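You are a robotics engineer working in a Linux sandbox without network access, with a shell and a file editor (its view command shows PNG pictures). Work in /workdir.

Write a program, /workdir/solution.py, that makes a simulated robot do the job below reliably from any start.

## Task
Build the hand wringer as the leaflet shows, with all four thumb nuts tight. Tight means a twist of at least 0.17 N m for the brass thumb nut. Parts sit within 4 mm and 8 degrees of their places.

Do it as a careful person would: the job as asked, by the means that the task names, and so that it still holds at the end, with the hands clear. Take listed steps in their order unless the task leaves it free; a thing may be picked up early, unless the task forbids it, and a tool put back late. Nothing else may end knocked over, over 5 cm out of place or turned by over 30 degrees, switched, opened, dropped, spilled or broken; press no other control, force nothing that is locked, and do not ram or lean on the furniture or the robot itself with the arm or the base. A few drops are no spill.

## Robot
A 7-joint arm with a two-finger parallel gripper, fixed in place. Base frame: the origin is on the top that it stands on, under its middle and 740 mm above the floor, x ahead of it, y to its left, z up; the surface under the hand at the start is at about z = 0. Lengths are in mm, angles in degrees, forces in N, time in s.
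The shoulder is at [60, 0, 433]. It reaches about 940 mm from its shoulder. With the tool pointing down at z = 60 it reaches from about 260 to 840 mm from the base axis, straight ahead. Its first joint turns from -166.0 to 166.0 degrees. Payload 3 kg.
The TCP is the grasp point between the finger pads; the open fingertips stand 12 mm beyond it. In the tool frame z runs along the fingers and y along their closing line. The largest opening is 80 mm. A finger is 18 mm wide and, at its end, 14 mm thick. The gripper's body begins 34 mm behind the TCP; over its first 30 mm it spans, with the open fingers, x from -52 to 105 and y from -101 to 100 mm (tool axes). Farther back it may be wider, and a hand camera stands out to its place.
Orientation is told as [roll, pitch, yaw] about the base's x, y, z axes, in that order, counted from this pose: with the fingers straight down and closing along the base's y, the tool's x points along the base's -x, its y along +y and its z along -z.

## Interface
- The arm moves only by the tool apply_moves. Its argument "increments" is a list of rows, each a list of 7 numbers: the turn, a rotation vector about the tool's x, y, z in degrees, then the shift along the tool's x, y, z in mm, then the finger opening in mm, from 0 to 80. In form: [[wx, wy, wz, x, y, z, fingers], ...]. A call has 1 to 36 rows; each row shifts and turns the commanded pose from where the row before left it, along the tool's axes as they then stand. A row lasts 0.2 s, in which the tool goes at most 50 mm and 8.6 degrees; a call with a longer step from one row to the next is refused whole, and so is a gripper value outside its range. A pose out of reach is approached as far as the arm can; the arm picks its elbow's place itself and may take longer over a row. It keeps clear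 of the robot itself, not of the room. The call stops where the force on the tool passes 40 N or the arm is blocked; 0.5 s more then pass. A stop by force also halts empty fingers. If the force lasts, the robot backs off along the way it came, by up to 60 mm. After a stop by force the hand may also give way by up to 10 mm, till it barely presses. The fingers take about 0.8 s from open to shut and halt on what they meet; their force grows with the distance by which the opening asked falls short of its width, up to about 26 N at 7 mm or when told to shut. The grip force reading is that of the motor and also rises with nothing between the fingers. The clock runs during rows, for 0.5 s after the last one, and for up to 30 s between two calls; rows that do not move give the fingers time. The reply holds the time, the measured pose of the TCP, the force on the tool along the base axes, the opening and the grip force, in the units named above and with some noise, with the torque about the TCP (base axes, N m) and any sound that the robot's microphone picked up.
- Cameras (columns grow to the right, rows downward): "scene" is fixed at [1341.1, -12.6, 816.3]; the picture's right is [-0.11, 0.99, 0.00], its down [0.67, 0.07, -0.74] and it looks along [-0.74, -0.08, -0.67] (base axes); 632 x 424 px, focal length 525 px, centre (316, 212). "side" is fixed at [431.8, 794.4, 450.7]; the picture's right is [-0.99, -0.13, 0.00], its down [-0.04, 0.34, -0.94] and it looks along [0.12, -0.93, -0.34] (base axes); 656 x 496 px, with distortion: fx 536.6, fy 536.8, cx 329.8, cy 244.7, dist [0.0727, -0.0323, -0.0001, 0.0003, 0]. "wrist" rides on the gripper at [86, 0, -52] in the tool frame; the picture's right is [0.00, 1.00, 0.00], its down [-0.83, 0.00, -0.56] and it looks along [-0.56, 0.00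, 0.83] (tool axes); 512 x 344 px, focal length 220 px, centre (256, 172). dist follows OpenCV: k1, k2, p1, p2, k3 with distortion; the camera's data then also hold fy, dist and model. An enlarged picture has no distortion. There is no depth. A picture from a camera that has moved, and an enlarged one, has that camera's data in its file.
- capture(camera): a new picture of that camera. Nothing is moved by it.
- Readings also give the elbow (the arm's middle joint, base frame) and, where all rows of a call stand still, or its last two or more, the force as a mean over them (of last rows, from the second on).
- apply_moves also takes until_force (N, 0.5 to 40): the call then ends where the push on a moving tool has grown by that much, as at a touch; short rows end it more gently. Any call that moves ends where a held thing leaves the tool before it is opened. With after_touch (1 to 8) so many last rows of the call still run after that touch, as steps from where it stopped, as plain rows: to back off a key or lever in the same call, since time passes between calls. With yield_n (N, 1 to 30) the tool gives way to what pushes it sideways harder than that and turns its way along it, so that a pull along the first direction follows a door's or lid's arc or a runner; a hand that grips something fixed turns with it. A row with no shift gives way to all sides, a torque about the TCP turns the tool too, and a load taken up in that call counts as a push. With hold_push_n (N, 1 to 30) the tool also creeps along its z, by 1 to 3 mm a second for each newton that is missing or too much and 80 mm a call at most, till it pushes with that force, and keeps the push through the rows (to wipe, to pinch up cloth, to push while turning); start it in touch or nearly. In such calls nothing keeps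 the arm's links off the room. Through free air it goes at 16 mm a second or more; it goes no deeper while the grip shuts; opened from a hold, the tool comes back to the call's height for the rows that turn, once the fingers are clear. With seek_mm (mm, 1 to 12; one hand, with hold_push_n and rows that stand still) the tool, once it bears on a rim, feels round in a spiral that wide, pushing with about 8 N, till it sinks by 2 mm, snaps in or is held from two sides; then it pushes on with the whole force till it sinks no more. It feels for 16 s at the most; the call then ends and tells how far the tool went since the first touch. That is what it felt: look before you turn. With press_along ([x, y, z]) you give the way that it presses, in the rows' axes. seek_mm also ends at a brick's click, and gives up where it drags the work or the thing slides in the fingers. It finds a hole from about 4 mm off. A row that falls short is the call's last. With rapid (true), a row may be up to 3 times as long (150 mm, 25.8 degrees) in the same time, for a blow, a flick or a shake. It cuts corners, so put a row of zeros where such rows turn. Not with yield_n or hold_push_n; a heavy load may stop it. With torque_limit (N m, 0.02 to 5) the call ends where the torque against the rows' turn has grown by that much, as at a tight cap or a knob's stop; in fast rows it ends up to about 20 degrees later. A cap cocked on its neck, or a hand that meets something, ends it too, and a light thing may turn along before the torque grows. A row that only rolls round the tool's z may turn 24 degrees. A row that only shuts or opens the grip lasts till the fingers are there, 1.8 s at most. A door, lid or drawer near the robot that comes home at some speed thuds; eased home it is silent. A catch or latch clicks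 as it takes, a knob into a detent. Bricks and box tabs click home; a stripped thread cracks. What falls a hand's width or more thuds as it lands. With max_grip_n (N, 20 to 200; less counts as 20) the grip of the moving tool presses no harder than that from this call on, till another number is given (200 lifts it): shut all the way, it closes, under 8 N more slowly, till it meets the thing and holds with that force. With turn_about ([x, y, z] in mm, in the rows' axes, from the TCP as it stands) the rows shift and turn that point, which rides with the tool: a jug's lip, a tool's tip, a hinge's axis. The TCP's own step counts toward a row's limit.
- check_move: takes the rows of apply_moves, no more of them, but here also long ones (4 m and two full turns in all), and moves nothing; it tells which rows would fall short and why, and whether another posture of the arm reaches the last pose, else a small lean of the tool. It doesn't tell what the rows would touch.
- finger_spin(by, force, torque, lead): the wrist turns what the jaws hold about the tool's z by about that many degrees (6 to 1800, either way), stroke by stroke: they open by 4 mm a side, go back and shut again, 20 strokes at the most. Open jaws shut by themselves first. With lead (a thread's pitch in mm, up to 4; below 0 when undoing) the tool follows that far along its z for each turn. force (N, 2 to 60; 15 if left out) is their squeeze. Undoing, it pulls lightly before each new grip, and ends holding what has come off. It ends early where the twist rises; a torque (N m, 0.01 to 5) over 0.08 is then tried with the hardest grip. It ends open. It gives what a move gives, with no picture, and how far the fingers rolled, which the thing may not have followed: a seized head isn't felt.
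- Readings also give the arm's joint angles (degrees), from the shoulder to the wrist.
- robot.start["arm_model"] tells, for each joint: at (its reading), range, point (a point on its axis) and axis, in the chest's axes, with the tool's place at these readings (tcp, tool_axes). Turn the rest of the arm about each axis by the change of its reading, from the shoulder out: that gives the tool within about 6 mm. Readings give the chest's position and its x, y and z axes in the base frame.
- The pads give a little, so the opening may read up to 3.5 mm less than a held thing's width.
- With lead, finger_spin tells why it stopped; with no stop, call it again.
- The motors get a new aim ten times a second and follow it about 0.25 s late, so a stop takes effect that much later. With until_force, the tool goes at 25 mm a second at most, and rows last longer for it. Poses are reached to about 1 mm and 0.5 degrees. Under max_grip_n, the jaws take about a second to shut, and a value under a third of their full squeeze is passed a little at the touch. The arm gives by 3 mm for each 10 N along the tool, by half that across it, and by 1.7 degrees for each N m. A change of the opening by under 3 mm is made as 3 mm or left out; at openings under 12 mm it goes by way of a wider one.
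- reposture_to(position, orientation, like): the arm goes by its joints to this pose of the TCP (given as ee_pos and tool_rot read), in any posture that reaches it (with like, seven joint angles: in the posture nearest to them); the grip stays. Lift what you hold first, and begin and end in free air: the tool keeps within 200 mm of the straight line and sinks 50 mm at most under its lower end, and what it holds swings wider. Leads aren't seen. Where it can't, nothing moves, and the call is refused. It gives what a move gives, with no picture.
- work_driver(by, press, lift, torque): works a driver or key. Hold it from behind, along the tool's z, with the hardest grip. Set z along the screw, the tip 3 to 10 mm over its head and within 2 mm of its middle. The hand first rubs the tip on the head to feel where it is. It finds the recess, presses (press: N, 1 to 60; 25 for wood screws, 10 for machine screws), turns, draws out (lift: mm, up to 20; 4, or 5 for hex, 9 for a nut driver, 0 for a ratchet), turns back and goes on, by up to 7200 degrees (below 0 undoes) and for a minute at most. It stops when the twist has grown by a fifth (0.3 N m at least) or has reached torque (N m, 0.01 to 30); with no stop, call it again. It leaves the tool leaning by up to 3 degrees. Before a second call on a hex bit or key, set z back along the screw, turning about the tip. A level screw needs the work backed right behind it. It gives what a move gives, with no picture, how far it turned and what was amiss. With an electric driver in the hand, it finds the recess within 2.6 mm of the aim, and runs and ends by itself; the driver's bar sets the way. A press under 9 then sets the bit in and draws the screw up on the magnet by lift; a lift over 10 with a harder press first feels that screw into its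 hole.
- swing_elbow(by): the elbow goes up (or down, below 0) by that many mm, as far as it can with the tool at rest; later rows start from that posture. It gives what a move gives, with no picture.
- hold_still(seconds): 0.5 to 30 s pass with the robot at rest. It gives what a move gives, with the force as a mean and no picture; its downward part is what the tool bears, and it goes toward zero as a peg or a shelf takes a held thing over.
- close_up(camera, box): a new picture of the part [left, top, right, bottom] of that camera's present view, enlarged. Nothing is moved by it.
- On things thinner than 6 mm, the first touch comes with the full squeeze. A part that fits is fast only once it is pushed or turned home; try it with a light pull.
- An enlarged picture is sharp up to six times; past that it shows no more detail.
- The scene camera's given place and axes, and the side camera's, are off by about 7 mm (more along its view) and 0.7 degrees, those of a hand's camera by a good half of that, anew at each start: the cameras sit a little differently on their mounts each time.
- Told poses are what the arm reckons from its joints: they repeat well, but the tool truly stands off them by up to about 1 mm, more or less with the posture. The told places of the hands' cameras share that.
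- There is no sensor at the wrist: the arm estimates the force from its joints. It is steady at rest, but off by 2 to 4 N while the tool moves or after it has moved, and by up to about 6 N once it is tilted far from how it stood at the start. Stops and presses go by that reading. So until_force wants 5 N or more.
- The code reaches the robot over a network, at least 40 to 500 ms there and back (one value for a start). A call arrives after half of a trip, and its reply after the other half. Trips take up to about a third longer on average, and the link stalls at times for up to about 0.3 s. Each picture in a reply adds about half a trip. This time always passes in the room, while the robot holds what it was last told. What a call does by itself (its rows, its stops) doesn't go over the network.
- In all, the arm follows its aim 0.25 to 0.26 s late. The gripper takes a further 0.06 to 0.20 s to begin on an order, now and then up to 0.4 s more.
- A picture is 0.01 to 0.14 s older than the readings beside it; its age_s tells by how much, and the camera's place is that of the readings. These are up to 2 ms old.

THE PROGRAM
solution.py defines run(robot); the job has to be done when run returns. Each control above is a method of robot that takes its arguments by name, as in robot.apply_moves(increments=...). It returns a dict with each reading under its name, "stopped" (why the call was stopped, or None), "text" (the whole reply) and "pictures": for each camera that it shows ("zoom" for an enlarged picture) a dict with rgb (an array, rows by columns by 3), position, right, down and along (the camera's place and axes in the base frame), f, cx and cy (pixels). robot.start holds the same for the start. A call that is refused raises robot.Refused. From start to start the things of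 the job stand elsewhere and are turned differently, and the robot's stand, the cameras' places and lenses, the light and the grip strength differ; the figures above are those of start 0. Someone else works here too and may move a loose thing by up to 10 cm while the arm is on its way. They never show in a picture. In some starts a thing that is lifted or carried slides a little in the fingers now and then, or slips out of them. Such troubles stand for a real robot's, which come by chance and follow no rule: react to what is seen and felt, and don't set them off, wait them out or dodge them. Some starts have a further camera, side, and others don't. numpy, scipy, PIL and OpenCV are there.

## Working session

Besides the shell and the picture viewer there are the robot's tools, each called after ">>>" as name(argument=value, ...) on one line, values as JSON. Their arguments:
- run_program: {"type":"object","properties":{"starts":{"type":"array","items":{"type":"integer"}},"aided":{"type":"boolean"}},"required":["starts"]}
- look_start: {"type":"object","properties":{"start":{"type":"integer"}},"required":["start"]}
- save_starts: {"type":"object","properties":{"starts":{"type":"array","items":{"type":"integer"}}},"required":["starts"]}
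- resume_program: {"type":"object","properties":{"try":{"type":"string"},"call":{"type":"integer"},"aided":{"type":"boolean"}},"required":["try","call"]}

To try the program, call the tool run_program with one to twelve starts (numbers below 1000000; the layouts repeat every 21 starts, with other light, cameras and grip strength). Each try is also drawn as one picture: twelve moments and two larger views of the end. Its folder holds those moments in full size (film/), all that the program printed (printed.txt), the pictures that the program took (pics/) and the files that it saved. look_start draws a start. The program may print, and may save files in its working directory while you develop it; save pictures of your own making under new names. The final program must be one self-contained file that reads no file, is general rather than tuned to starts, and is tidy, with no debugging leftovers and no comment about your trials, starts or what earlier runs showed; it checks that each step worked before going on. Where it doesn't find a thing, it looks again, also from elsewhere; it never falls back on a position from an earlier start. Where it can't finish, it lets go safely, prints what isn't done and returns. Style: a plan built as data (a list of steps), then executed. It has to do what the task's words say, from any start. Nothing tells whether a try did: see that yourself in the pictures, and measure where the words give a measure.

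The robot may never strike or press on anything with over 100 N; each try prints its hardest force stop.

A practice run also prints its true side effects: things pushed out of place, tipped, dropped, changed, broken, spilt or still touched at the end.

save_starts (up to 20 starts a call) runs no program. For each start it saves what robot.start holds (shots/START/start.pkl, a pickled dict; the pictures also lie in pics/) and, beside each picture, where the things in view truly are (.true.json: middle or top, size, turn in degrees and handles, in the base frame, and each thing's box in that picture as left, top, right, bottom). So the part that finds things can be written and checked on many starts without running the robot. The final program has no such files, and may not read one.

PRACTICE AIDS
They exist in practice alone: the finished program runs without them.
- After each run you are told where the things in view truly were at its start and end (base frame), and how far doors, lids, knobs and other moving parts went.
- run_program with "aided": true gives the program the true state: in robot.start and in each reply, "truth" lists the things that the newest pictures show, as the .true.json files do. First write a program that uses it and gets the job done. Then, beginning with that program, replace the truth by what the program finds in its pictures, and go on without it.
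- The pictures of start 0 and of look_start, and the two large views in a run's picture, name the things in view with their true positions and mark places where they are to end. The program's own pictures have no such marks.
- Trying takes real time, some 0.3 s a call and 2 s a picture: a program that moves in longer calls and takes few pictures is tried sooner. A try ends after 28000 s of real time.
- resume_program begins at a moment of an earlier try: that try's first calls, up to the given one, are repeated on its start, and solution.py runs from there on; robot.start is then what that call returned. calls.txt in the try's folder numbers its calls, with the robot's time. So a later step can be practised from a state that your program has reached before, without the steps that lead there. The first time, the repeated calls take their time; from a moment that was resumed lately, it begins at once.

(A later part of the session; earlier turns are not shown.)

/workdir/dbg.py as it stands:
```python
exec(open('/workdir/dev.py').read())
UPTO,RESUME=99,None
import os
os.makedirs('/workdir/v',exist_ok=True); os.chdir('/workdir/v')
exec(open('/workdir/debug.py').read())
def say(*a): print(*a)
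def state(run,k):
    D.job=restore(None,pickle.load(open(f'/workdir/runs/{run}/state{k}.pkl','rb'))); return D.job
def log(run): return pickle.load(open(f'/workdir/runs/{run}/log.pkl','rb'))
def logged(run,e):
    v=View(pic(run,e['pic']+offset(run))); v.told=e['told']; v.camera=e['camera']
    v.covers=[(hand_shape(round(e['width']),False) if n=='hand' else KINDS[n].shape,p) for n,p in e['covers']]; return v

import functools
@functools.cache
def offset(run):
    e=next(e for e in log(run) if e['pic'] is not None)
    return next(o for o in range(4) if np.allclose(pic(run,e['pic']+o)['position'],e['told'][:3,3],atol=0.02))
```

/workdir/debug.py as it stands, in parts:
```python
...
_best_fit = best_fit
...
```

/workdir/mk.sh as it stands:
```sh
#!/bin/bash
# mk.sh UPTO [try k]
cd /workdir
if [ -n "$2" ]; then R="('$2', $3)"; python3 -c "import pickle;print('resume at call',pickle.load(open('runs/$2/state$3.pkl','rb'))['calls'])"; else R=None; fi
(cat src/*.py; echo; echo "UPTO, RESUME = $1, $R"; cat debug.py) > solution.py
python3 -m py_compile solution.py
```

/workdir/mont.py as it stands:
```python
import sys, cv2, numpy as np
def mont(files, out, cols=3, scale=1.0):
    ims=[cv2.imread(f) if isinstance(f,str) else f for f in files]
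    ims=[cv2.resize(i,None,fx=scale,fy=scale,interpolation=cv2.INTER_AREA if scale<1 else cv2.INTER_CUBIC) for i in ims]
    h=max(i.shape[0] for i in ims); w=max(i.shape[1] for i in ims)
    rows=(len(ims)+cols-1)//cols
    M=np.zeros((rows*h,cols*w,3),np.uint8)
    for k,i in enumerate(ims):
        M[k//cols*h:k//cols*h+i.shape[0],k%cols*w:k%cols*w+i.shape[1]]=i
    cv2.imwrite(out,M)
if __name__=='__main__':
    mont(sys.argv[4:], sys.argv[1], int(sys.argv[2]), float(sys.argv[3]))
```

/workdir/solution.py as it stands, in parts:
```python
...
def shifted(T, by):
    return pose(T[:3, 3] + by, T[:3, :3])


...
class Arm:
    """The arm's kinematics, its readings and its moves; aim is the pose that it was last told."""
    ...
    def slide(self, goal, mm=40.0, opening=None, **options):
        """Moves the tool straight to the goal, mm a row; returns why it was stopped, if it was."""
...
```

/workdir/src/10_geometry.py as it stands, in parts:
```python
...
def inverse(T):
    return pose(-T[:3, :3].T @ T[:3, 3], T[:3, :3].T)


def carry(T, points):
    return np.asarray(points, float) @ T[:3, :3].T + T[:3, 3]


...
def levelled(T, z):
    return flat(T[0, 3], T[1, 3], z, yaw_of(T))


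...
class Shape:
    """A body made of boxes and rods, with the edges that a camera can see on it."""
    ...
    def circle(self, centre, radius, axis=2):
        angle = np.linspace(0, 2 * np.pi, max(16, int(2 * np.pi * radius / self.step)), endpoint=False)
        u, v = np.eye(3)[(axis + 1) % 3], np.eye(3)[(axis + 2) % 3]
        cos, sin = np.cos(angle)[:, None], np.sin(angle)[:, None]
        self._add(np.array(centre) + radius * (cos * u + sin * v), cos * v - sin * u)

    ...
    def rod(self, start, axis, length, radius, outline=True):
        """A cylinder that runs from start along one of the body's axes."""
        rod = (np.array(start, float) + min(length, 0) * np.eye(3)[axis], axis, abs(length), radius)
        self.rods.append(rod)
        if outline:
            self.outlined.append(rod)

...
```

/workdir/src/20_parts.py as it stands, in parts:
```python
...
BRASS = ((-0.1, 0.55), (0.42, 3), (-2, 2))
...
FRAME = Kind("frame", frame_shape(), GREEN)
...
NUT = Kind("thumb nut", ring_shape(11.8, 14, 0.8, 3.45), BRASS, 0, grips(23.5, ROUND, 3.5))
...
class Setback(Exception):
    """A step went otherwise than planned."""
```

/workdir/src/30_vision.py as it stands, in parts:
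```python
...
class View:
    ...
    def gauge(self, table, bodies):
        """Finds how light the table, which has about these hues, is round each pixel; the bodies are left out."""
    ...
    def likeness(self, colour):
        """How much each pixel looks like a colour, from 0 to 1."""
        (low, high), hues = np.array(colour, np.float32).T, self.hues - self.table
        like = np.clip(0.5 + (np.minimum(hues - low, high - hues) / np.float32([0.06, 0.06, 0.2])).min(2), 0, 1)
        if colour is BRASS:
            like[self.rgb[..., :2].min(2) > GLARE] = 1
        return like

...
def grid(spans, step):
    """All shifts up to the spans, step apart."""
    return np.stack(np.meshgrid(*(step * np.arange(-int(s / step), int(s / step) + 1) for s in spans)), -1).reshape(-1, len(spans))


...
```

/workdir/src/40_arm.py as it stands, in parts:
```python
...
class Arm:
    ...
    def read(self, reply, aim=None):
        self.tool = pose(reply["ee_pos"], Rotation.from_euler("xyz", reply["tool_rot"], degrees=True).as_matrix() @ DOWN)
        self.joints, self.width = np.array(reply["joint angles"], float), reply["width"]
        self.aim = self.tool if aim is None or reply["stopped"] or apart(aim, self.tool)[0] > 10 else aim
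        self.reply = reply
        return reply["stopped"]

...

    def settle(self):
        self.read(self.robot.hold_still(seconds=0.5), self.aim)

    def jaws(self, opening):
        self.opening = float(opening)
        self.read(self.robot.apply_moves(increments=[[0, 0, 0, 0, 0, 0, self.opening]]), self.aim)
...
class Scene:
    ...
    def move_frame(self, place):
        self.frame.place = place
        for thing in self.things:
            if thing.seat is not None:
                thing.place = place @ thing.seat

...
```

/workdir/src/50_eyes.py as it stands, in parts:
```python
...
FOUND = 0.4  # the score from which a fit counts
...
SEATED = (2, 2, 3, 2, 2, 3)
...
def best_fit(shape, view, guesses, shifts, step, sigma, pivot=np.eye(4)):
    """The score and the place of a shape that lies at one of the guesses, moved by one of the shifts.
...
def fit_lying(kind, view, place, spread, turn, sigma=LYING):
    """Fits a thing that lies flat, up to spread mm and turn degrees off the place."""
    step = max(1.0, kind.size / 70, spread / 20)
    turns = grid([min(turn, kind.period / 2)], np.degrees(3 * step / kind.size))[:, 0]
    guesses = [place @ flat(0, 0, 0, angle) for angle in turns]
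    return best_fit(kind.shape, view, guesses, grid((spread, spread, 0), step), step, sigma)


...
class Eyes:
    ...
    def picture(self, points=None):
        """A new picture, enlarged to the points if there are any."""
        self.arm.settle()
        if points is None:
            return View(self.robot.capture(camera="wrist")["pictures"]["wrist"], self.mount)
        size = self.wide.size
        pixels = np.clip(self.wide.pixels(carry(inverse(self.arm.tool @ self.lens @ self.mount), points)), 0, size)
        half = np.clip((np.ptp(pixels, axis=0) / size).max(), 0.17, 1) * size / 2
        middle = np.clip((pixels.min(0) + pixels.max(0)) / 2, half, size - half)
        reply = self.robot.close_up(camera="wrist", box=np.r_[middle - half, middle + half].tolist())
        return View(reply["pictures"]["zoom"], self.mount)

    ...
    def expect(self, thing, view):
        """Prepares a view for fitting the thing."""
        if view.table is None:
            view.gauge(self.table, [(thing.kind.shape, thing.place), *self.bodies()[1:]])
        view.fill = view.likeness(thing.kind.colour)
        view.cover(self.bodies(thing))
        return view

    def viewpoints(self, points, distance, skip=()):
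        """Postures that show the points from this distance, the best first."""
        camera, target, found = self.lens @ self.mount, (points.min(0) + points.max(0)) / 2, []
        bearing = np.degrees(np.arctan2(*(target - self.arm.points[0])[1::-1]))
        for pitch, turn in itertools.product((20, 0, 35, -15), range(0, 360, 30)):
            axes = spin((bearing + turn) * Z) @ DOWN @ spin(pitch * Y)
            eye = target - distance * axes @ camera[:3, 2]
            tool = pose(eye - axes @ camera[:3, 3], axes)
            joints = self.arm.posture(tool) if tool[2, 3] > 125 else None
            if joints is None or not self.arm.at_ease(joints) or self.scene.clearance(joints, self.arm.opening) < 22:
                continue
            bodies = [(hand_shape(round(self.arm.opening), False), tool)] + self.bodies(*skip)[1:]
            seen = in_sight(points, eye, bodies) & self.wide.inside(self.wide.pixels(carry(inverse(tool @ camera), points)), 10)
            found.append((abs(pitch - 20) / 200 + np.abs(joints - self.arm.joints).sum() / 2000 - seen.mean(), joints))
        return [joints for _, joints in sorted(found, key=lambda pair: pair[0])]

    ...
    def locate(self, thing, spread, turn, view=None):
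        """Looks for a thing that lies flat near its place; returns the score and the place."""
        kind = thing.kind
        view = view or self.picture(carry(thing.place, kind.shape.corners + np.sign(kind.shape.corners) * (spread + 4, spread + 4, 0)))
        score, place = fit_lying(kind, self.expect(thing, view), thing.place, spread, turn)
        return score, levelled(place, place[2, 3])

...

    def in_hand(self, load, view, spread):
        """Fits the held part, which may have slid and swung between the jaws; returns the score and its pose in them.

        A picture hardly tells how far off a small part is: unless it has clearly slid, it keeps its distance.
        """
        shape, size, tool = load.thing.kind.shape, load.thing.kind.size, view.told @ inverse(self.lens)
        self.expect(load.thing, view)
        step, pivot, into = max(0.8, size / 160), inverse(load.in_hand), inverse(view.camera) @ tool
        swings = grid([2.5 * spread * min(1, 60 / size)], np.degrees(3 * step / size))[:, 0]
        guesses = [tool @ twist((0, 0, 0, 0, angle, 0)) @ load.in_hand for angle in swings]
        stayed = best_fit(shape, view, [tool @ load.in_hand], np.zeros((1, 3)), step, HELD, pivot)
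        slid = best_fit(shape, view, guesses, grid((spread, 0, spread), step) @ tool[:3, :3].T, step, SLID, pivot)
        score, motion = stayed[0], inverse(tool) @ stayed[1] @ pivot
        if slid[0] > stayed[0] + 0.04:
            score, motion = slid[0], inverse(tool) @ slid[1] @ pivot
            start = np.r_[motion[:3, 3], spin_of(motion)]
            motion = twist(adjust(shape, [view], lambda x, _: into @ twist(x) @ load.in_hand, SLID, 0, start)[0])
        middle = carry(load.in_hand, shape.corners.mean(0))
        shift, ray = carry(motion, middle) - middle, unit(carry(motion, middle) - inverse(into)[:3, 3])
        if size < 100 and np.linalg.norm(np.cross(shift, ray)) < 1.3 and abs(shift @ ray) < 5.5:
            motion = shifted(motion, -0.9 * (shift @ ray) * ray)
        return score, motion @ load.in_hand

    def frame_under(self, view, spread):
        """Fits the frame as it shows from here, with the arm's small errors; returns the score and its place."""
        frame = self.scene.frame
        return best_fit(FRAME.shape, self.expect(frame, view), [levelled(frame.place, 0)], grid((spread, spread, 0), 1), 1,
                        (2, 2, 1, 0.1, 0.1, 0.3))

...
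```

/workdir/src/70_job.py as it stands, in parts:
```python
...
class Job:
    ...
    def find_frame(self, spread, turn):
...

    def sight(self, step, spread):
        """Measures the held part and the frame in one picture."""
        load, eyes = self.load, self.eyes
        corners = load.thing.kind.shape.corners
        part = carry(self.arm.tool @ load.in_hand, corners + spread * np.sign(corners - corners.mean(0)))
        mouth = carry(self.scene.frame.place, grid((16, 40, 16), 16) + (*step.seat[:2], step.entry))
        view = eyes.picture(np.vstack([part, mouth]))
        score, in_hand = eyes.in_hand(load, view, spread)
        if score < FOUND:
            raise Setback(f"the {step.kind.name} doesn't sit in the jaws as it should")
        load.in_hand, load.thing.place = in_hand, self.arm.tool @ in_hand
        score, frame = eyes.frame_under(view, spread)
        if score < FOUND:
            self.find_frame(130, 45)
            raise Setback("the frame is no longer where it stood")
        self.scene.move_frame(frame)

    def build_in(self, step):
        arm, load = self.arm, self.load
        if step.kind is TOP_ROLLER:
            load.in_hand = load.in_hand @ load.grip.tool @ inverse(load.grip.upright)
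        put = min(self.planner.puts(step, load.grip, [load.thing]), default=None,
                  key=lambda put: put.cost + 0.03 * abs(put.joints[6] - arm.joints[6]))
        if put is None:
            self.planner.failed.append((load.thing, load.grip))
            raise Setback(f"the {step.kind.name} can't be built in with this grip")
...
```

```bash
cd /workdir && grep "fit\|STEP\|stopped\|SETB" runs/024_start0/trace.txt | cut -c1-160; python3 mont.py v/m.png 3 0.8 $(ls runs/024_start0/fits/* | tail -16 | sed -n '2p;5p;7p;8p;9p;10p;12p;13p;15p')
```

```text
[312] STEP 7 rubber buffer at (-112, 0)
[318] fit 0 rubber buffer pic 0 score 0.85 at [459.08 138.23  -0.73] yaw 0.0 d [ 0.75  0.4  -0.73] [ 0.06 -0.12  0.  ] 0.1s
[326] fit 1 rubber buffer pic 1 score 0.63 at [ 610.78 -285.14  163.62] yaw 30.8 d [ 0.   -0.34 -0.95] [-0.3  -0.03  0.  ] 0.0s
[326] fit 2 rubber buffer pic 1 score 0.71 at [ 612.31 -283.11  162.16] yaw 30.8 d [ 2.36  0.63 -2.4 ] [-0.   -0.76 -0.  ] 0.2s
[326] fit 3 frame pic 1 score 0.84 at [ 530.33 -205.77   -0.06] yaw 135.6 d [ 0.01 -0.08 -0.06] [-0.08 -0.08 -0.07] 0.3s
[330] fit 4 rubber buffer pic 2 score 0.58 at [ 611.63 -284.18  131.68] yaw 30.8 d [ 0.68  0.09 -0.59] [-0.28  0.28 -0.  ] 0.1s
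[330] fit 5 rubber buffer pic 2 score 0.70 at [ 613.13 -282.2   130.31] yaw 30.8 d [ 2.98  1.03 -1.96] [ 0.14 -0.49 -0.  ] 0.1s
[330] fit 6 frame pic 2 score 0.82 at [ 530.03 -205.71   -0.18] yaw 135.6 d [ 0.25  0.17 -0.18] [-0.08 -0.05  0.06] 0.3s
[339] fit 7 rubber buffer pic 3 score 0.81 at [ 609.53 -285.76  107.74] yaw 30.6 d [-1.28 -1.07  0.03] [-0.18 -0.51 -0.  ] 0.2s
[339] STEP 8 rubber buffer at (112, 0)
[344] fit 8 rubber buffer pic 4 score 0.87 at [461.48   2.65  -0.62] yaw 0.0 d [ 0.25  0.66 -0.62] [ 0.11 -0.05  0.  ] 0.1s
[353] fit 9 rubber buffer pic 5 score 0.57 at [ 450.66 -128.39  163.56] yaw 0.4 d [ 0.39 -0.18 -0.72] [-0.36 -0.15  0.01] 0.0s
[353] fit 10 rubber buffer pic 5 score 0.74 at [ 452.69 -125.6   161.64] yaw 0.4 d [ 2.44  2.6  -2.63] [ 0.59 -0.77 -0.  ] 0.1s
[353] fit 11 frame pic 5 score 0.86 at [ 530.43 -205.71   -0.28] yaw 135.7 d [-0.29 -0.29 -0.28] [-0.04  0.    0.09] 0.4s
[357] fit 12 rubber buffer pic 6 score 0.50 at [ 450.95 -128.17  131.53] yaw 0.9 d [ 0.25  0.07 -0.48] [-0.63  0.53  0.  ] 0.1s
[357] fit 13 rubber buffer pic 6 score 0.66 at [ 452.84 -125.87  129.86] yaw 0.9 d [ 2.16  2.34 -2.16] [ 0.   -0.06 -0.  ] 0.1s
[357] fit 14 frame pic 6 score 0.83 at [ 530.54 -205.92   -0.41] yaw 135.7 d [-0.22  0.08 -0.41] [-0.04  0.01 -0.02] 0.3s
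[366] fit 15 rubber buffer pic 7 score 0.78 at [ 449.45 -128.47  107.63] yaw 0.7 d [-0.85 -0.7   0.06] [ 0.47 -0.61 -0.  ] 0.2s
[366] STEP 9 yoke at (-112, 0)
[371] fit 16 yoke pic 8 score 0.81 at [364.78 -57.78  -0.69] yaw 51.1 d [-0.4  -0.26 -0.69] [0.1  0.02 0.05] 0.1s
[379] fit 17 yoke pic 9 score 0.77 at [ 611.24 -285.02  164.41] yaw 135.1 d [-0.03 -0.19 -0.5 ] [ 0.19 -0.03 -0.31] 0.0s
[379] fit 18 yoke pic 9 score 0.77 at [ 611.5  -284.77  164.12] yaw 135.0 d [-0.04 -0.55 -0.79] [ 0.01 -0.03 -0.36] 0.1s
[379] fit 19 frame pic 9 score 0.64 at [ 530.47 -205.68    0.38] yaw 135.6 d [ 0.21 -0.13  0.38] [-0.08 -0.07 -0.15] 0.4s
[383] fit 20 yoke pic 10 score 0.74 at [ 610.93 -285.15  157.11] yaw 135.5 d [-0.   -0.3  -0.29] [-0.09  0.03 -0.03] 0.0s
[383] fit 21 yoke pic 10 score 0.74 at [ 611.1  -284.98  156.94] yaw 135.5 d [-0.01 -0.54 -0.46] [-0.22  0.04 -0.07] 0.1s
[383] fit 22 frame pic 10 score 0.59 at [ 530.18 -206.      0.07] yaw 135.7 d [-0.02  0.44  0.07] [-0.01 -0.02  0.09] 0.3s
[392] fit 23 yoke pic 11 score 0.86 at [ 610.64 -285.06  125.41] yaw 135.7 d [-0.76  0.27  0.18] [0.74 0.28 0.08] 0.1s
[392] STEP 10 yoke at (112, 0)
[397] fit 24 yoke pic 12 score 0.88 at [406.43 -39.03  -0.57] yaw 40.3 d [-0.39 -0.18 -0.57] [0.06 0.01 0.04] 0.1s
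[405] fit 25 yoke pic 13 score 0.72 at [ 450.55 -127.95  164.8 ] yaw 135.4 d [-0.04 -0.27 -0.34] [ 0.11  0.   -0.35] 0.0s
[405] fit 26 yoke pic 13 score 0.71 at [ 450.77 -127.68  164.54] yaw 135.4 d [-0.01 -0.62 -0.6 ] [-0.06 -0.01 -0.33] 0.1s
[405] fit 27 frame pic 13 score 0.63 at [ 530.43 -205.83   -0.12] yaw 135.7 d [-0.06 -0.3  -0.12] [-0.   -0.01  0.05] 0.4s
[409] fit 28 yoke pic 14 score 0.69 at [ 451.11 -127.93  156.58] yaw 135.3 d [-0.   -0.35 -0.26] [-0.06  0.02 -0.03] 0.0s
[409] fit 29 yoke pic 14 score 0.68 at [ 451.27 -127.73  156.39] yaw 135.3 d [ 0.02 -0.61 -0.46] [-0.2   0.01 -0.03] 0.1s
[409] fit 30 frame pic 14 score 0.34 at [ 530.   -206.03   -0.04] yaw 135.7 d [ 0.17  0.44 -0.04] [ 0.01 -0.01  0.02] 0.2s
[413] fit 31 frame pic 15 score 0.65 at [ 529.08 -206.47   -0.17] yaw 135.4 d [ 0.52  1.39 -0.05] [ 0.05 -0.   -0.29] 1.3s
[413] SETBACK the frame is no longer where it stood
```

View /workdir/v/m.png

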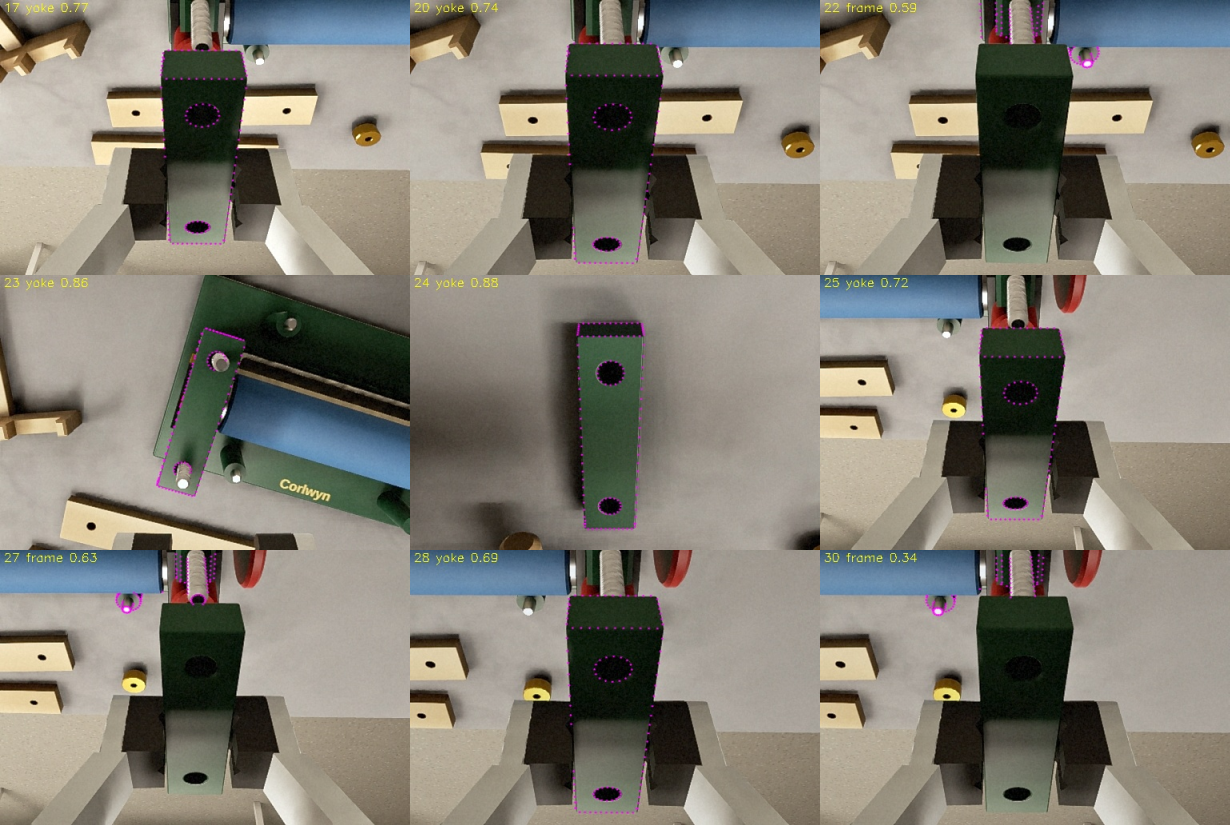

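```bash
cd /workdir && python3 - <<'EOF'
p='src/70_job.py'; s=open(p).read()
old=s[s.index("    def sight(self"):s.index("    def build_in")]
new='''    def sight(self, step, spread):
        """Measures the held part and the frame below it."""
        load, eyes = self.load, self.eyes
        score, in_hand = eyes.in_hand(load, spread)
        if score < FOUND:
            raise Setback(f"the {step.kind.name} doesn't sit in the jaws as it should")
        load.in_hand, load.thing.place = in_hand, self.arm.tool @ in_hand
        score, frame = eyes.frame_near(step.seat[0], 45 + step.kind.size / 2, spread)
        if score < FOUND:
            self.find_frame(130, 45)
            raise Setback("the frame is no longer where it stood")
        self.scene.move_frame(frame)

'''
s=s.replace(old,new); open(p,'w').write(s)
p='src/50_eyes.py'; s=open(p).read()
s=s.replace("def in_hand(self, load, view, spread):","def in_hand(self, load, spread):")
s=s.replace('''        shape, size, tool = load.thing.kind.shape, load.thing.kind.size, view.told @ inverse(self.lens)
        self.expect(load.thing, view)
''','''        load.thing.place = self.arm.tool @ load.in_hand
        view = self.close_view(load.thing, spread + 2)
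        shape, size, tool = load.thing.kind.shape, load.thing.kind.size, view.told @ inverse(self.lens)
''')
old=s[s.index("    def frame_under"):]
new='''    def frame_near(self, x, span, spread):
        """Fits the frame by its piece round x, as it shows from here; returns the score and its place."""
        frame, skin = self.scene.frame, FRAME.shape.skin
        view = self.expect(frame, self.picture(carry(frame.place, skin[np.abs(skin[:, 0] - x) < span] * (1.05, 1.05, 1))))
        return best_fit(FRAME.shape, view, [levelled(frame.place, 0)], grid((spread, spread, 0), 1), 1, (2, 2, 1, 0.1, 0.1, 0.3))

    def seated(self, thing):
        """Fits a part near its seat; returns the score and its place."""
        return best_fit(thing.kind.shape, self.close_view(thing, 14), [thing.place], grid((2, 2, 8), 1), 1, SEATED)
'''
s=s.replace(old,new)
s=s.replace('''    def viewpoints(self''','''    def close_view(self, thing, margin):
        """A new picture of a thing and a margin round it, prepared for fitting the thing."""
        corners = thing.kind.shape.corners
        return self.expect(thing, self.picture(carry(thing.place, corners + margin * np.sign(corners - corners.mean(0)))))

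    def viewpoints(self''')
s=s.replace('''        kind = thing.kind
        view = view or self.picture(carry(thing.place, kind.shape.corners + np.sign(kind.shape.corners) * (spread + 4, spread + 4, 0)))
        score, place = fit_lying(kind, self.expect(thing, view), thing.place, spread, turn)
''','''        view = self.expect(thing, view) if view else self.close_view(thing, spread + 2)
        score, place = fit_lying(thing.kind, view, thing.place, spread, turn)
''')
s=s.replace('''        self.arm.settle()
        if points is None:''','''        self.arm.settle()
        if points is None:''')
open(p,'w').write(s)
p='src/40_arm.py'; s=open(p).read()
s=s.replace('''    def settle(self):
        self.read(self.robot.hold_still(seconds=0.5), self.aim)
''','''    def settle(self):
        if not self.at_rest:
            self.read(self.robot.hold_still(seconds=0.5), self.aim)
            self.at_rest = True
''')
s=s.replace("        self.reply = reply\n","        self.reply, self.at_rest = reply, False\n")
open(p,'w').write(s)
EOF
./mk.sh 12 024_start0 10
```

```text
resume at call 392
```

>>> resume_program(try="024_start0", call=392, aided=true)

```text
start 0: the program ran to its end; ended at 926 s after 59 calls; force stops 0; side effects: none; picture: runs/025_start0/film.png
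truly, at the start (base frame, mm): wringer frame middle [528.0, -207.0, 75.0], turned 136.0 degrees; drip tray middle [248.0, 60.0, 7.0], turned -115.0 degrees; crank roller middle [790.0, -441.0, 40.0], turned -113.0 degrees; top roller middle [735.0, -387.0, 40.0], turned -113.0 degrees; lower block middle [543.0, 64.0, 7.0], turned 124.0 degrees; upper block middle [551.0, -76.0, 11.0], turned 141.0 degrees; rubber buffer middle [460.0, 1.0, 8.0], turned 165.0 degrees; cheek yoke middle [404.0, -39.0, 5.0], turned -140.0 degrees; feed board middle [765.0, -137.0, 5.0], turned 134.0 degrees; lower block middle [498.0, 98.0, 7.0], turned 161.0 degrees; upper block middle [423.0, 21.0, 11.0], turned 136.0 degrees; rubber buffer middle [457.0, 137.0, 8.0], turned 136.0 degrees; cheek yoke middle [362.0, -58.0, 5.0], turned -129.0 degrees; feed board middle [702.0, -166.0, 5.0], turned 137.0 degrees; brass thumb nut middle [345.0, -117.0, 7.0], turned 149.0 degrees; brass thumb nut middle [283.0, -34.0, 7.0], turned 125.0 degrees
truly, at the end (base frame, mm): wringer frame middle [528.0, -207.0, 75.0], turned 136.0 degrees; drip tray middle [528.0, -207.0, 17.0], turned 136.0 degrees; crank roller middle [507.0, -187.0, 46.0], turned 136.0 degrees; top roller middle [528.0, -207.0, 82.0], turned 136.0 degrees; lower block middle [608.0, -286.0, 27.0], turned 136.0 degrees; upper block middle [448.0, -129.0, 105.0], turned -44.0 degrees; rubber buffer middle [448.0, -129.0, 115.0], turned 166.0 degrees; cheek yoke middle [448.0, -129.0, 130.0], turned -44.0 degrees; feed board middle [765.0, -137.0, 5.0], turned 134.0 degrees; upper block middle [608.0, -286.0, 105.0], turned 136.0 degrees; rubber buffer middle [608.0, -286.0, 115.0], turned 168.0 degrees; cheek yoke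 middle [609.0, -286.0, 130.0], turned -44.0 degrees; feed board middle [702.0, -166.0, 5.0], turned 137.0 degrees; brass thumb nut middle [345.0, -117.0, 7.0], turned 149.0 degrees; brass thumb nut middle [283.0, -34.0, 7.0], turned 125.0 degrees; brass thumb nut middle [509.0, -27.0, 7.0], turned 173.0 degrees
calls 451 real 455
```

```bash
cd /workdir && grep "fit\|STEP\|stopped\|SETB" runs/025_start0/trace.txt | cut -c1-160 | head -12;  tail -26 runs/025_start0/trace.txt | cut -c1-620 | sed 's/joint angles.*chest axes: .\{50\}//'; python3 mont.py v/m.png 3 0.8 $(ls runs/025_start0/fits/* | tail -8 | sed -n '1p;2p;4p;5p;7p;8p')
```

```text
[392] STEP 10 yoke at (112, 0)
[397] fit 0 yoke pic 0 score 0.89 at [406.39 -39.25  -0.45] yaw 40.3 d [-0.56 -0.32 -0.45] [0.08 0.01 0.03] 0.1s
[405] fit 1 yoke pic 1 score 0.74 at [ 450.76 -128.1   164.34] yaw 135.6 d [-0.01 -0.35 -0.23] [ 0.17  0.02 -0.15] 0.0s
[405] fit 2 yoke pic 1 score 0.73 at [ 450.95 -127.87  164.12] yaw 135.7 d [ 0.02 -0.65 -0.45] [ 0.03  0.   -0.14] 0.1s
[406] fit 3 frame pic 2 score 0.83 at [ 530.15 -205.96   -0.35] yaw 135.7 d [ 0.05 -0.01 -0.35] [ 0.05 -0.06  0.03] 0.3s
[410] fit 4 yoke pic 3 score 0.73 at [ 450.64 -128.22  156.65] yaw 135.6 d [-0.05 -0.22 -0.2 ] [-0.02  0.1  -0.07] 0.0s
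[410] fit 5 yoke pic 3 score 0.68 at [ 450.75 -128.06  156.51] yaw 135.6 d [-0.02 -0.42 -0.35] [-0.13  0.14 -0.05] 0.1s
[411] fit 6 frame pic 4 score 0.81 at [ 529.77 -205.99   -0.17] yaw 135.6 d [ 0.25  0.29 -0.17] [ 0.06 -0.08 -0.07] 0.4s
[420] fit 7 yoke pic 5 score 0.73 at [ 449.92 -129.06  124.59] yaw 135.7 d [-0.94  1.   -0.6 ] [0.98 0.33 0.05] 0.1s
[420] STEP 11 thumb nut at (-112, -25)
[425] fit 8 thumb nut pic 6 score 0.85 at [617.3  -33.46   0.32] yaw -0.0 d [0.01 0.63 0.32] [ 0.05  0.02 -0.  ] 0.1s
[433] fit 9 thumb nut pic 7 score 0.65 at [ 628.37 -266.86  165.37] yaw -29.3 d [0.19 0.23 0.07] [ 0.01 -0.69 -0.  ] 0.0s
[425] fit 8 thumb nut pic 6 score 0.85 at [617.3  -33.46   0.32] yaw -0.0 d [0.01 0.63 0.32] [ 0.05  0.02 -0.  ] 0.1s
[426]    apply_moves 3  t680 [617.3 -33.9  54.8] [-0.1  0.  60. ] F [ 1.4 -0.8  1.6] w 35.5   
[427]    apply_moves 8 10.0 t683 [617.2 -33.4  15.3] [-0.1 -0.1 60. ] F [ 1.1 -0.9  1. ] w 35.5   
[428]    apply_moves 1  t684 [617.1 -33.7  15.2] [-0.1 -0.1 60. ] F [ 1.2 -1.1  1.2] w 23.0   
[429]    apply_moves 6 25 t686 [617.2 -33.6  45.7] [-0.1 -0.1 60. ] F [ 0.2  0.  -1.3] w 23.0   
[430]    reposture_to 0  t688 [ 627.3 -266.7  216.1] [-0.1  0.2 30.6] F [ 1.9  0.8 -1. ] w 23.0   
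[431]    apply_moves 3  t689 [ 627.5 -266.6  179.9] [-0.1  0.2 30.7] F [-0.1 -0.7  0.7] w 23.0   
[433] fit 9 thumb nut pic 7 score 0.65 at [ 628.37 -266.86  165.37] yaw -29.3 d [0.19 0.23 0.07] [ 0.01 -0.69 -0.  ] 0.0s
[433] fit 10 thumb nut pic 7 score 0.69 at [ 628.77 -266.62  165.17] yaw -29.3 d [ 0.43  0.64 -0.14] [ 0.3  -0.96 -0.  ] 0.1s
[434] fit 11 frame pic 8 score 0.75 at [ 530.22 -206.09    0.1 ] yaw 135.5 d [-0.39 -0.25  0.1 ] [-0.05 -0.04 -0.08] 0.3s
[435]    apply_moves 1  t692 [ 627.7 -266.8  177.2] [ 0.6  0.5 30.7] F [ 0.2 -0.9  1. ] w 23.0   
[436]    apply_moves 1 10.0 t693 [ 628.  -267.4  172.4] [ 0.6  0.5 30.7] F [ 0.6 -1.2  0.6] w 23.0   
[438] fit 12 thumb nut pic 9 score 0.64 at [ 628.22 -267.45  157.39] yaw -29.3 d [ 0.04 -0.03  0.  ] [-0.15 -0.19 -0.  ] 0.0s
[438] fit 13 thumb nut pic 9 score 0.63 at [ 628.21 -267.47  157.4 ] yaw -29.3 d [ 0.04 -0.05  0.01] [-0.19 -0.24  0.  ] 0.1s
[439] fit 14 frame pic 10 score 0.75 at [ 530.41 -205.64    0.08] yaw 135.5 d [ 0.19 -0.46  0.08] [-0.04 -0.03 -0.04] 0.3s
[440]    apply_moves 1  t696 [ 627.5 -266.7  168.5] [ 1.   0.2 30.7] F [ 0.6 -1.7  1.1] w 23.0   
[441]    apply_moves 6 12 t698 [ 627.8 -267.1  163.8] [ 1.   0.2 30.7] F [ 1.1 -1.8  1.6] w 23.0   
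[442]    apply_moves 1 12 t698 [ 627.8 -267.1  163.9] [ 1.   0.2 30.7] F [ 1.1 -1.7  1.6] w 23.0   
[443]    finger_spin 0  t761 [ 626.3 -267.5  163.1] [  -1.5   -0.5 -159.7] F [ 0.8 -0.6  0.2] w 36.5  [626.3, -267.5, 163.1] tool_rot: [-1.5, -0.5, -159.7] wrist_force: [0.8, -0.6, 0.2] mean force: [0.75, -0.47, 0.27] wrist_torque: [0.31, 0.14, -0.01] width: 36.5 gripper_force: 0.0 ] fingers rolled: 1090.0 strokes: 7 
[444]    finger_spin 0  t831 [ 626.3 -267.2  160.2] [  -1.9   -0.1 -160.6] F [1.3 0.3 0.9] w 35.5  : [626.3, -267.2, 160.2] tool_rot: [-1.9, -0.1, -160.6] wrist_force: [1.3, 0.3, 0.9] mean force: [1.22, 0.19, 0.77] wrist_torque: [0.05, 0.29, -0.16] width: 35.5 gripper_force: 0.1 ] fingers rolled: 1080.0 strokes: 7 
[445]    finger_spin 0  t920 [ 624.  -268.5  158.3] [ 2.4 -0.3 20.4] F [ 0.6 -0.8  0.6] w 35.6 it turns too hard, or the strokes slip, at about 0.24 N m e: [0.6, -0.8, 0.6] mean force: [0.61, -0.84, 0.54] wrist_torque: [0.26, 0.18, 0.0] width: 35.6 gripper_force: 0.0 ] fingers rolled: 604.0 strokes: 9 stopped: it turns too hard, or the strokes slip, at about 0.24 N m 
[446]    apply_moves 1  t921 [ 624.  -268.5  158.2] [ 2.4 -0.3 20.4] F [ 0.6 -0.9  0.6] w 28.6   
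[447]    apply_moves 4 15 t922 [ 623.6 -268.3  178.1] [ 2.4 -0.3 20.4] F [ 1.5 -1.6 -0.9] w 28.6   
[448]    apply_moves 2  t923 [ 622.6 -268.2  199.9] [ 2.4 -0.3 20.4] F [ 1.8 -0.1 -0.2] w 28.6   
[449]    reposture_to 0  t925 [ 634.7 -242.5  216.1] [ 0. 20. 65.] F [ 0.6 -0.1  1.2] w 28.6   
[451] fit 15 thumb nut pic 11 score 0.83 at [ 627.38 -266.35  134.46] yaw -29.5 d [-0.4  -0.14 -0.78] [1.43 0.34 0.  ] 0.2s
```

View /workdir/v/m.png

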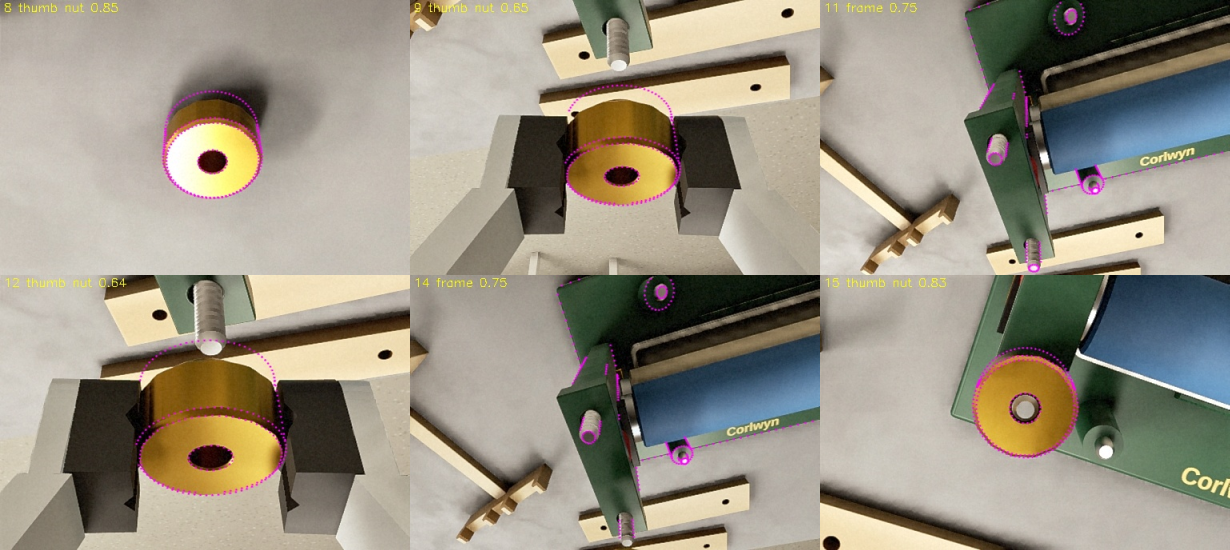

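```bash
cd /workdir && cat > tmp_run.py <<'EOF'

def run(robot):
    import time
    a=Arm.__new__(Arm); a.robot=robot; a.opening=0.0; a.read(robot.start)
    def show(tag):
        r=a.reply; print(tag,'t%.0f'%r['t'],np.round(a.tool[:3,3],1),np.round(r['tool_rot'],1),np.round(r['wrist_force'],1),np.round(r['wrist_torque'],2),r['width'],'j7 %.0f'%a.joints[6],(r['stopped'] or '')[:60],'%.0f'%(time.time()-t0))
    def nut():
        r=robot.capture(camera='wrist'); print([ (t['centre'],t.get('yaw')) for t in r['truth'] if 'nut' in t['name'] and t['centre'][2]>50] if isinstance(r['truth'],list) else str(r['truth'])[:300])
    t0=time.time(); show('start'); print(robot.start['arm_model']['range'][6])
    a.slide(shifted(a.tool,-20*Z),1,until_force=7); show('down'); nut()
    for k in range(5):
        a.read(robot.apply_moves(increments=[[0,0,20,0,0,0,0]]*3,hold_push_n=3)); show('turn')
        if a.joints[6]>100: break
    nut()
EOF
cat src/*.py tmp_run.py > solution.py
```

```text
(no output)
```

>>> resume_program(try="025_start0", call=440, aided=true)

```text
start 0: the program ran to its end; ended at 704 s after 6 calls; force stops 0; side effects: wr nut3 is still touched; picture: runs/026_start0/film.png
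truly, at the start (base frame, mm): wringer frame middle [528.0, -207.0, 75.0], turned 136.0 degrees; drip tray middle [248.0, 60.0, 7.0], turned -115.0 degrees; crank roller middle [790.0, -441.0, 40.0], turned -113.0 degrees; top roller middle [735.0, -387.0, 40.0], turned -113.0 degrees; lower block middle [543.0, 64.0, 7.0], turned 124.0 degrees; upper block middle [551.0, -76.0, 11.0], turned 141.0 degrees; rubber buffer middle [460.0, 1.0, 8.0], turned 165.0 degrees; cheek yoke middle [404.0, -39.0, 5.0], turned -140.0 degrees; feed board middle [765.0, -137.0, 5.0], turned 134.0 degrees; lower block middle [498.0, 98.0, 7.0], turned 161.0 degrees; upper block middle [423.0, 21.0, 11.0], turned 136.0 degrees; rubber buffer middle [457.0, 137.0, 8.0], turned 136.0 degrees; cheek yoke middle [362.0, -58.0, 5.0], turned -129.0 degrees; feed board middle [702.0, -166.0, 5.0], turned 137.0 degrees; brass thumb nut middle [345.0, -117.0, 7.0], turned 149.0 degrees; brass thumb nut middle [283.0, -34.0, 7.0], turned 125.0 degrees
truly, at the end (base frame, mm): wringer frame middle [528.0, -207.0, 75.0], turned 136.0 degrees; drip tray middle [528.0, -207.0, 17.0], turned 136.0 degrees; crank roller middle [507.0, -187.0, 46.0], turned 136.0 degrees; top roller middle [528.0, -207.0, 82.0], turned 136.0 degrees; lower block middle [608.0, -286.0, 27.0], turned 136.0 degrees; upper block middle [448.0, -129.0, 105.0], turned -44.0 degrees; rubber buffer middle [448.0, -129.0, 115.0], turned 166.0 degrees; cheek yoke middle [448.0, -129.0, 130.0], turned -44.0 degrees; feed board middle [765.0, -137.0, 5.0], turned 134.0 degrees; lower block middle [448.0, -129.0, 27.0], turned 136.0 degrees; upper block middle [608.0, -286.0, 105.0], turned 136.0 degrees; rubber buffer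 middle [608.0, -287.0, 115.0], turned 168.0 degrees; cheek yoke middle [609.0, -286.0, 130.0], turned -44.0 degrees; feed board middle [702.0, -166.0, 5.0], turned 137.0 degrees; brass thumb nut middle [345.0, -117.0, 7.0], turned 149.0 degrees; brass thumb nut middle [283.0, -34.0, 7.0], turned 125.0 degrees
start t696 [ 627.7 -266.7  168.4] [ 1.   0.2 30.7] [ 0.6 -1.7  1.1] [ 0.31  0.08 -0.15] 23.0 j7 -56  0
[-209.0, 119.0]
down t699 [ 627.2 -266.9  156.1] [ 1.   0.2 30.7] [ 0.7 -0.2  2.1] [ 0.21  0.26 -0.19] 23.0 j7 -56 stopped in row 14: the force on the tool changed by as much  6
[]
turn t701 [ 627.2 -267.9  155.9] [  0.    0.9 -29.9] [ 1.5 -3.6  0.8] [ 0.    0.14 -0.31] 22.8 j7 -3  11
turn t702 [ 626.2 -268.3  155.6] [ -0.5   0.6 -90. ] [-1.7 -4.5  2.9] [ 0.17  0.15 -0.12] 22.8 j7 49  15
turn t704 [ 625.2 -267.5  155.1] [  -0.8   -0.4 -149.9] [-3.  -2.8  1.4] [-0.07  0.37  0.02] 22.7 j7 102  20
[]
```

```bash
cd /workdir && export OMP_NUM_THREADS=1 OPENBLAS_NUM_THREADS=1 && cat > e9.py <<'EOF'
exec(open('/workdir/dbg.py').read())
run='025_start0'; L=log(run)
def nut(h,r,top=14,ch=0.8,hole=3.45):
    s = Shape(1.0)
    s.rod((0, 0, h+ch), 2, top-h - 2 * ch, r); s.rod((0, 0, h), 2, top-h, r - ch, outline=False); s.rod((0,0,0),2,h,6,outline=False)
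    for rr, z in ((r, h+ch), (r, top - ch), (r - ch, top), (hole, top)): s.circle((0, 0, z), rr)
    return s
for h in (2,3,3.5,4,4.5,5,6):
  for r in (11.65,11.8):
    sh=nut(h,r); o=[]
    for n in (8,10,13,15):
        e=L[n]; v=logged(run,e); v.gauge(e['table'],[(NUT.shape,e['guess'])]+v.covers[1:]); v.fill=v.likeness(BRASS)
        s,p=_best_fit(sh,v,[e['place']],grid((1,1,1),1),1,(2,2,2,.3,.3,1)); o.append('%.2f %s'%(s,(p-e['guess'])[:3,3].round(1)))
    print(h,r,*o)
EOF
python3 e9.py; python3 - <<'EOF'
import cv2,glob
fs=sorted(glob.glob('/workdir/runs/025_start0/film/*')); print(fs)
EOF
```

```text
2 11.65 0.85 [-0.5 -0.2  1.7] 0.69 [-0.4 -0.4  0.6] 0.66 [-1.1 -0.8  0.8] 0.82 [-0.6 -0.4  1.1]
2 11.8 0.86 [-0.1  0.5  0.5] 0.70 [0.4 0.2 0. ] 0.64 [-0.2 -0.2  0.1] 0.82 [-0.4  0.  -0.6]
3 11.65 0.85 [-0.4 -0.2  1.6] 0.70 [-0.2 -0.3  0.5] 0.65 [-0.9 -0.7  0.6] 0.82 [-0.6 -0.4  1.2]
3 11.8 0.86 [0.1 0.8 0.2] 0.69 [ 0.7  0.3 -0.1] 0.62 [-0.  -0.1  0. ] 0.81 [-0.4  0.  -0.6]
3.5 11.65 0.92 [-0.4 -0.   1.5] 0.76 [0.3 0.1 0.2] 0.68 [-0.4 -0.4  0.4] 0.81 [-0.6 -0.4  1.1]
3.5 11.8 0.92 [0.1 0.8 0.2] 0.79 [ 1.   0.5 -0.3] 0.69 [ 0.4  0.2 -0.2] 0.81 [-0.5 -0.  -0.5]
4 11.65 0.92 [-0.5 -0.3  1.7] 0.82 [-0.3 -0.3  0.6] 0.76 [-0.7 -0.5  0.5] 0.81 [-0.7 -0.4  1.3]
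4 11.8 0.94 [-0.   0.6  0.4] 0.81 [0.4 0.2 0. ] 0.76 [ 0.  -0.1 -0. ] 0.81 [-0.5 -0.  -0.5]
4.5 11.65 0.93 [-0.6 -0.5  2.1] 0.78 [-0.9 -0.7  0.9] 0.72 [-1.3 -1.   0.9] 0.80 [-0.7 -0.5  1.3]
4.5 11.8 0.94 [-0.2  0.3  0.8] 0.77 [-0.  -0.1  0.3] 0.69 [-0.6 -0.5  0.4] 0.80 [-0.5 -0.1 -0.4]
5 11.65 0.89 [-0.7 -0.7  2.3] 0.70 [-0.4 -0.4  0.6] 0.64 [-1.1 -0.8  0.8] 0.80 [-0.7 -0.4  1.2]
5 11.8 0.87 [-0.2  0.2  0.9] 0.70 [0.4 0.2 0. ] 0.63 [-0.3 -0.3  0.2] 0.80 [-0.5 -0.1 -0.4]
6 11.65 0.82 [-0.5 -0.3  1.8] 0.72 [-0.5 -0.4  0.6] 0.65 [-1.  -0.7  0.7] 0.77 [-0.7 -0.5  1.3]
6 11.8 0.84 [-0.   0.5  0.5] 0.72 [0.4 0.2 0. ] 0.64 [-0.2 -0.2  0.1] 0.77 [-0.5 -0.1 -0.4]
['/workdir/runs/025_start0/film/00_508s.png', '/workdir/runs/025_start0/film/01_536s.png', '/workdir/runs/025_start0/film/02_566s.png', '/workdir/runs/025_start0/film/03_597s.png', '/workdir/runs/025_start0/film/04_629s.png', '/workdir/runs/025_start0/film/05_663s.png', '/workdir/runs/025_start0/film/06_663s.png', '/workdir/runs/025_start0/film/07_698s.png', '/workdir/runs/025_start0/film/08_761s.png', '/workdir/runs/025_start0/film/09_831s.png', '/workdir/runs/025_start0/film/10_920s.png', '/workdir/runs/025_start0/film/11_926s.png']
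```

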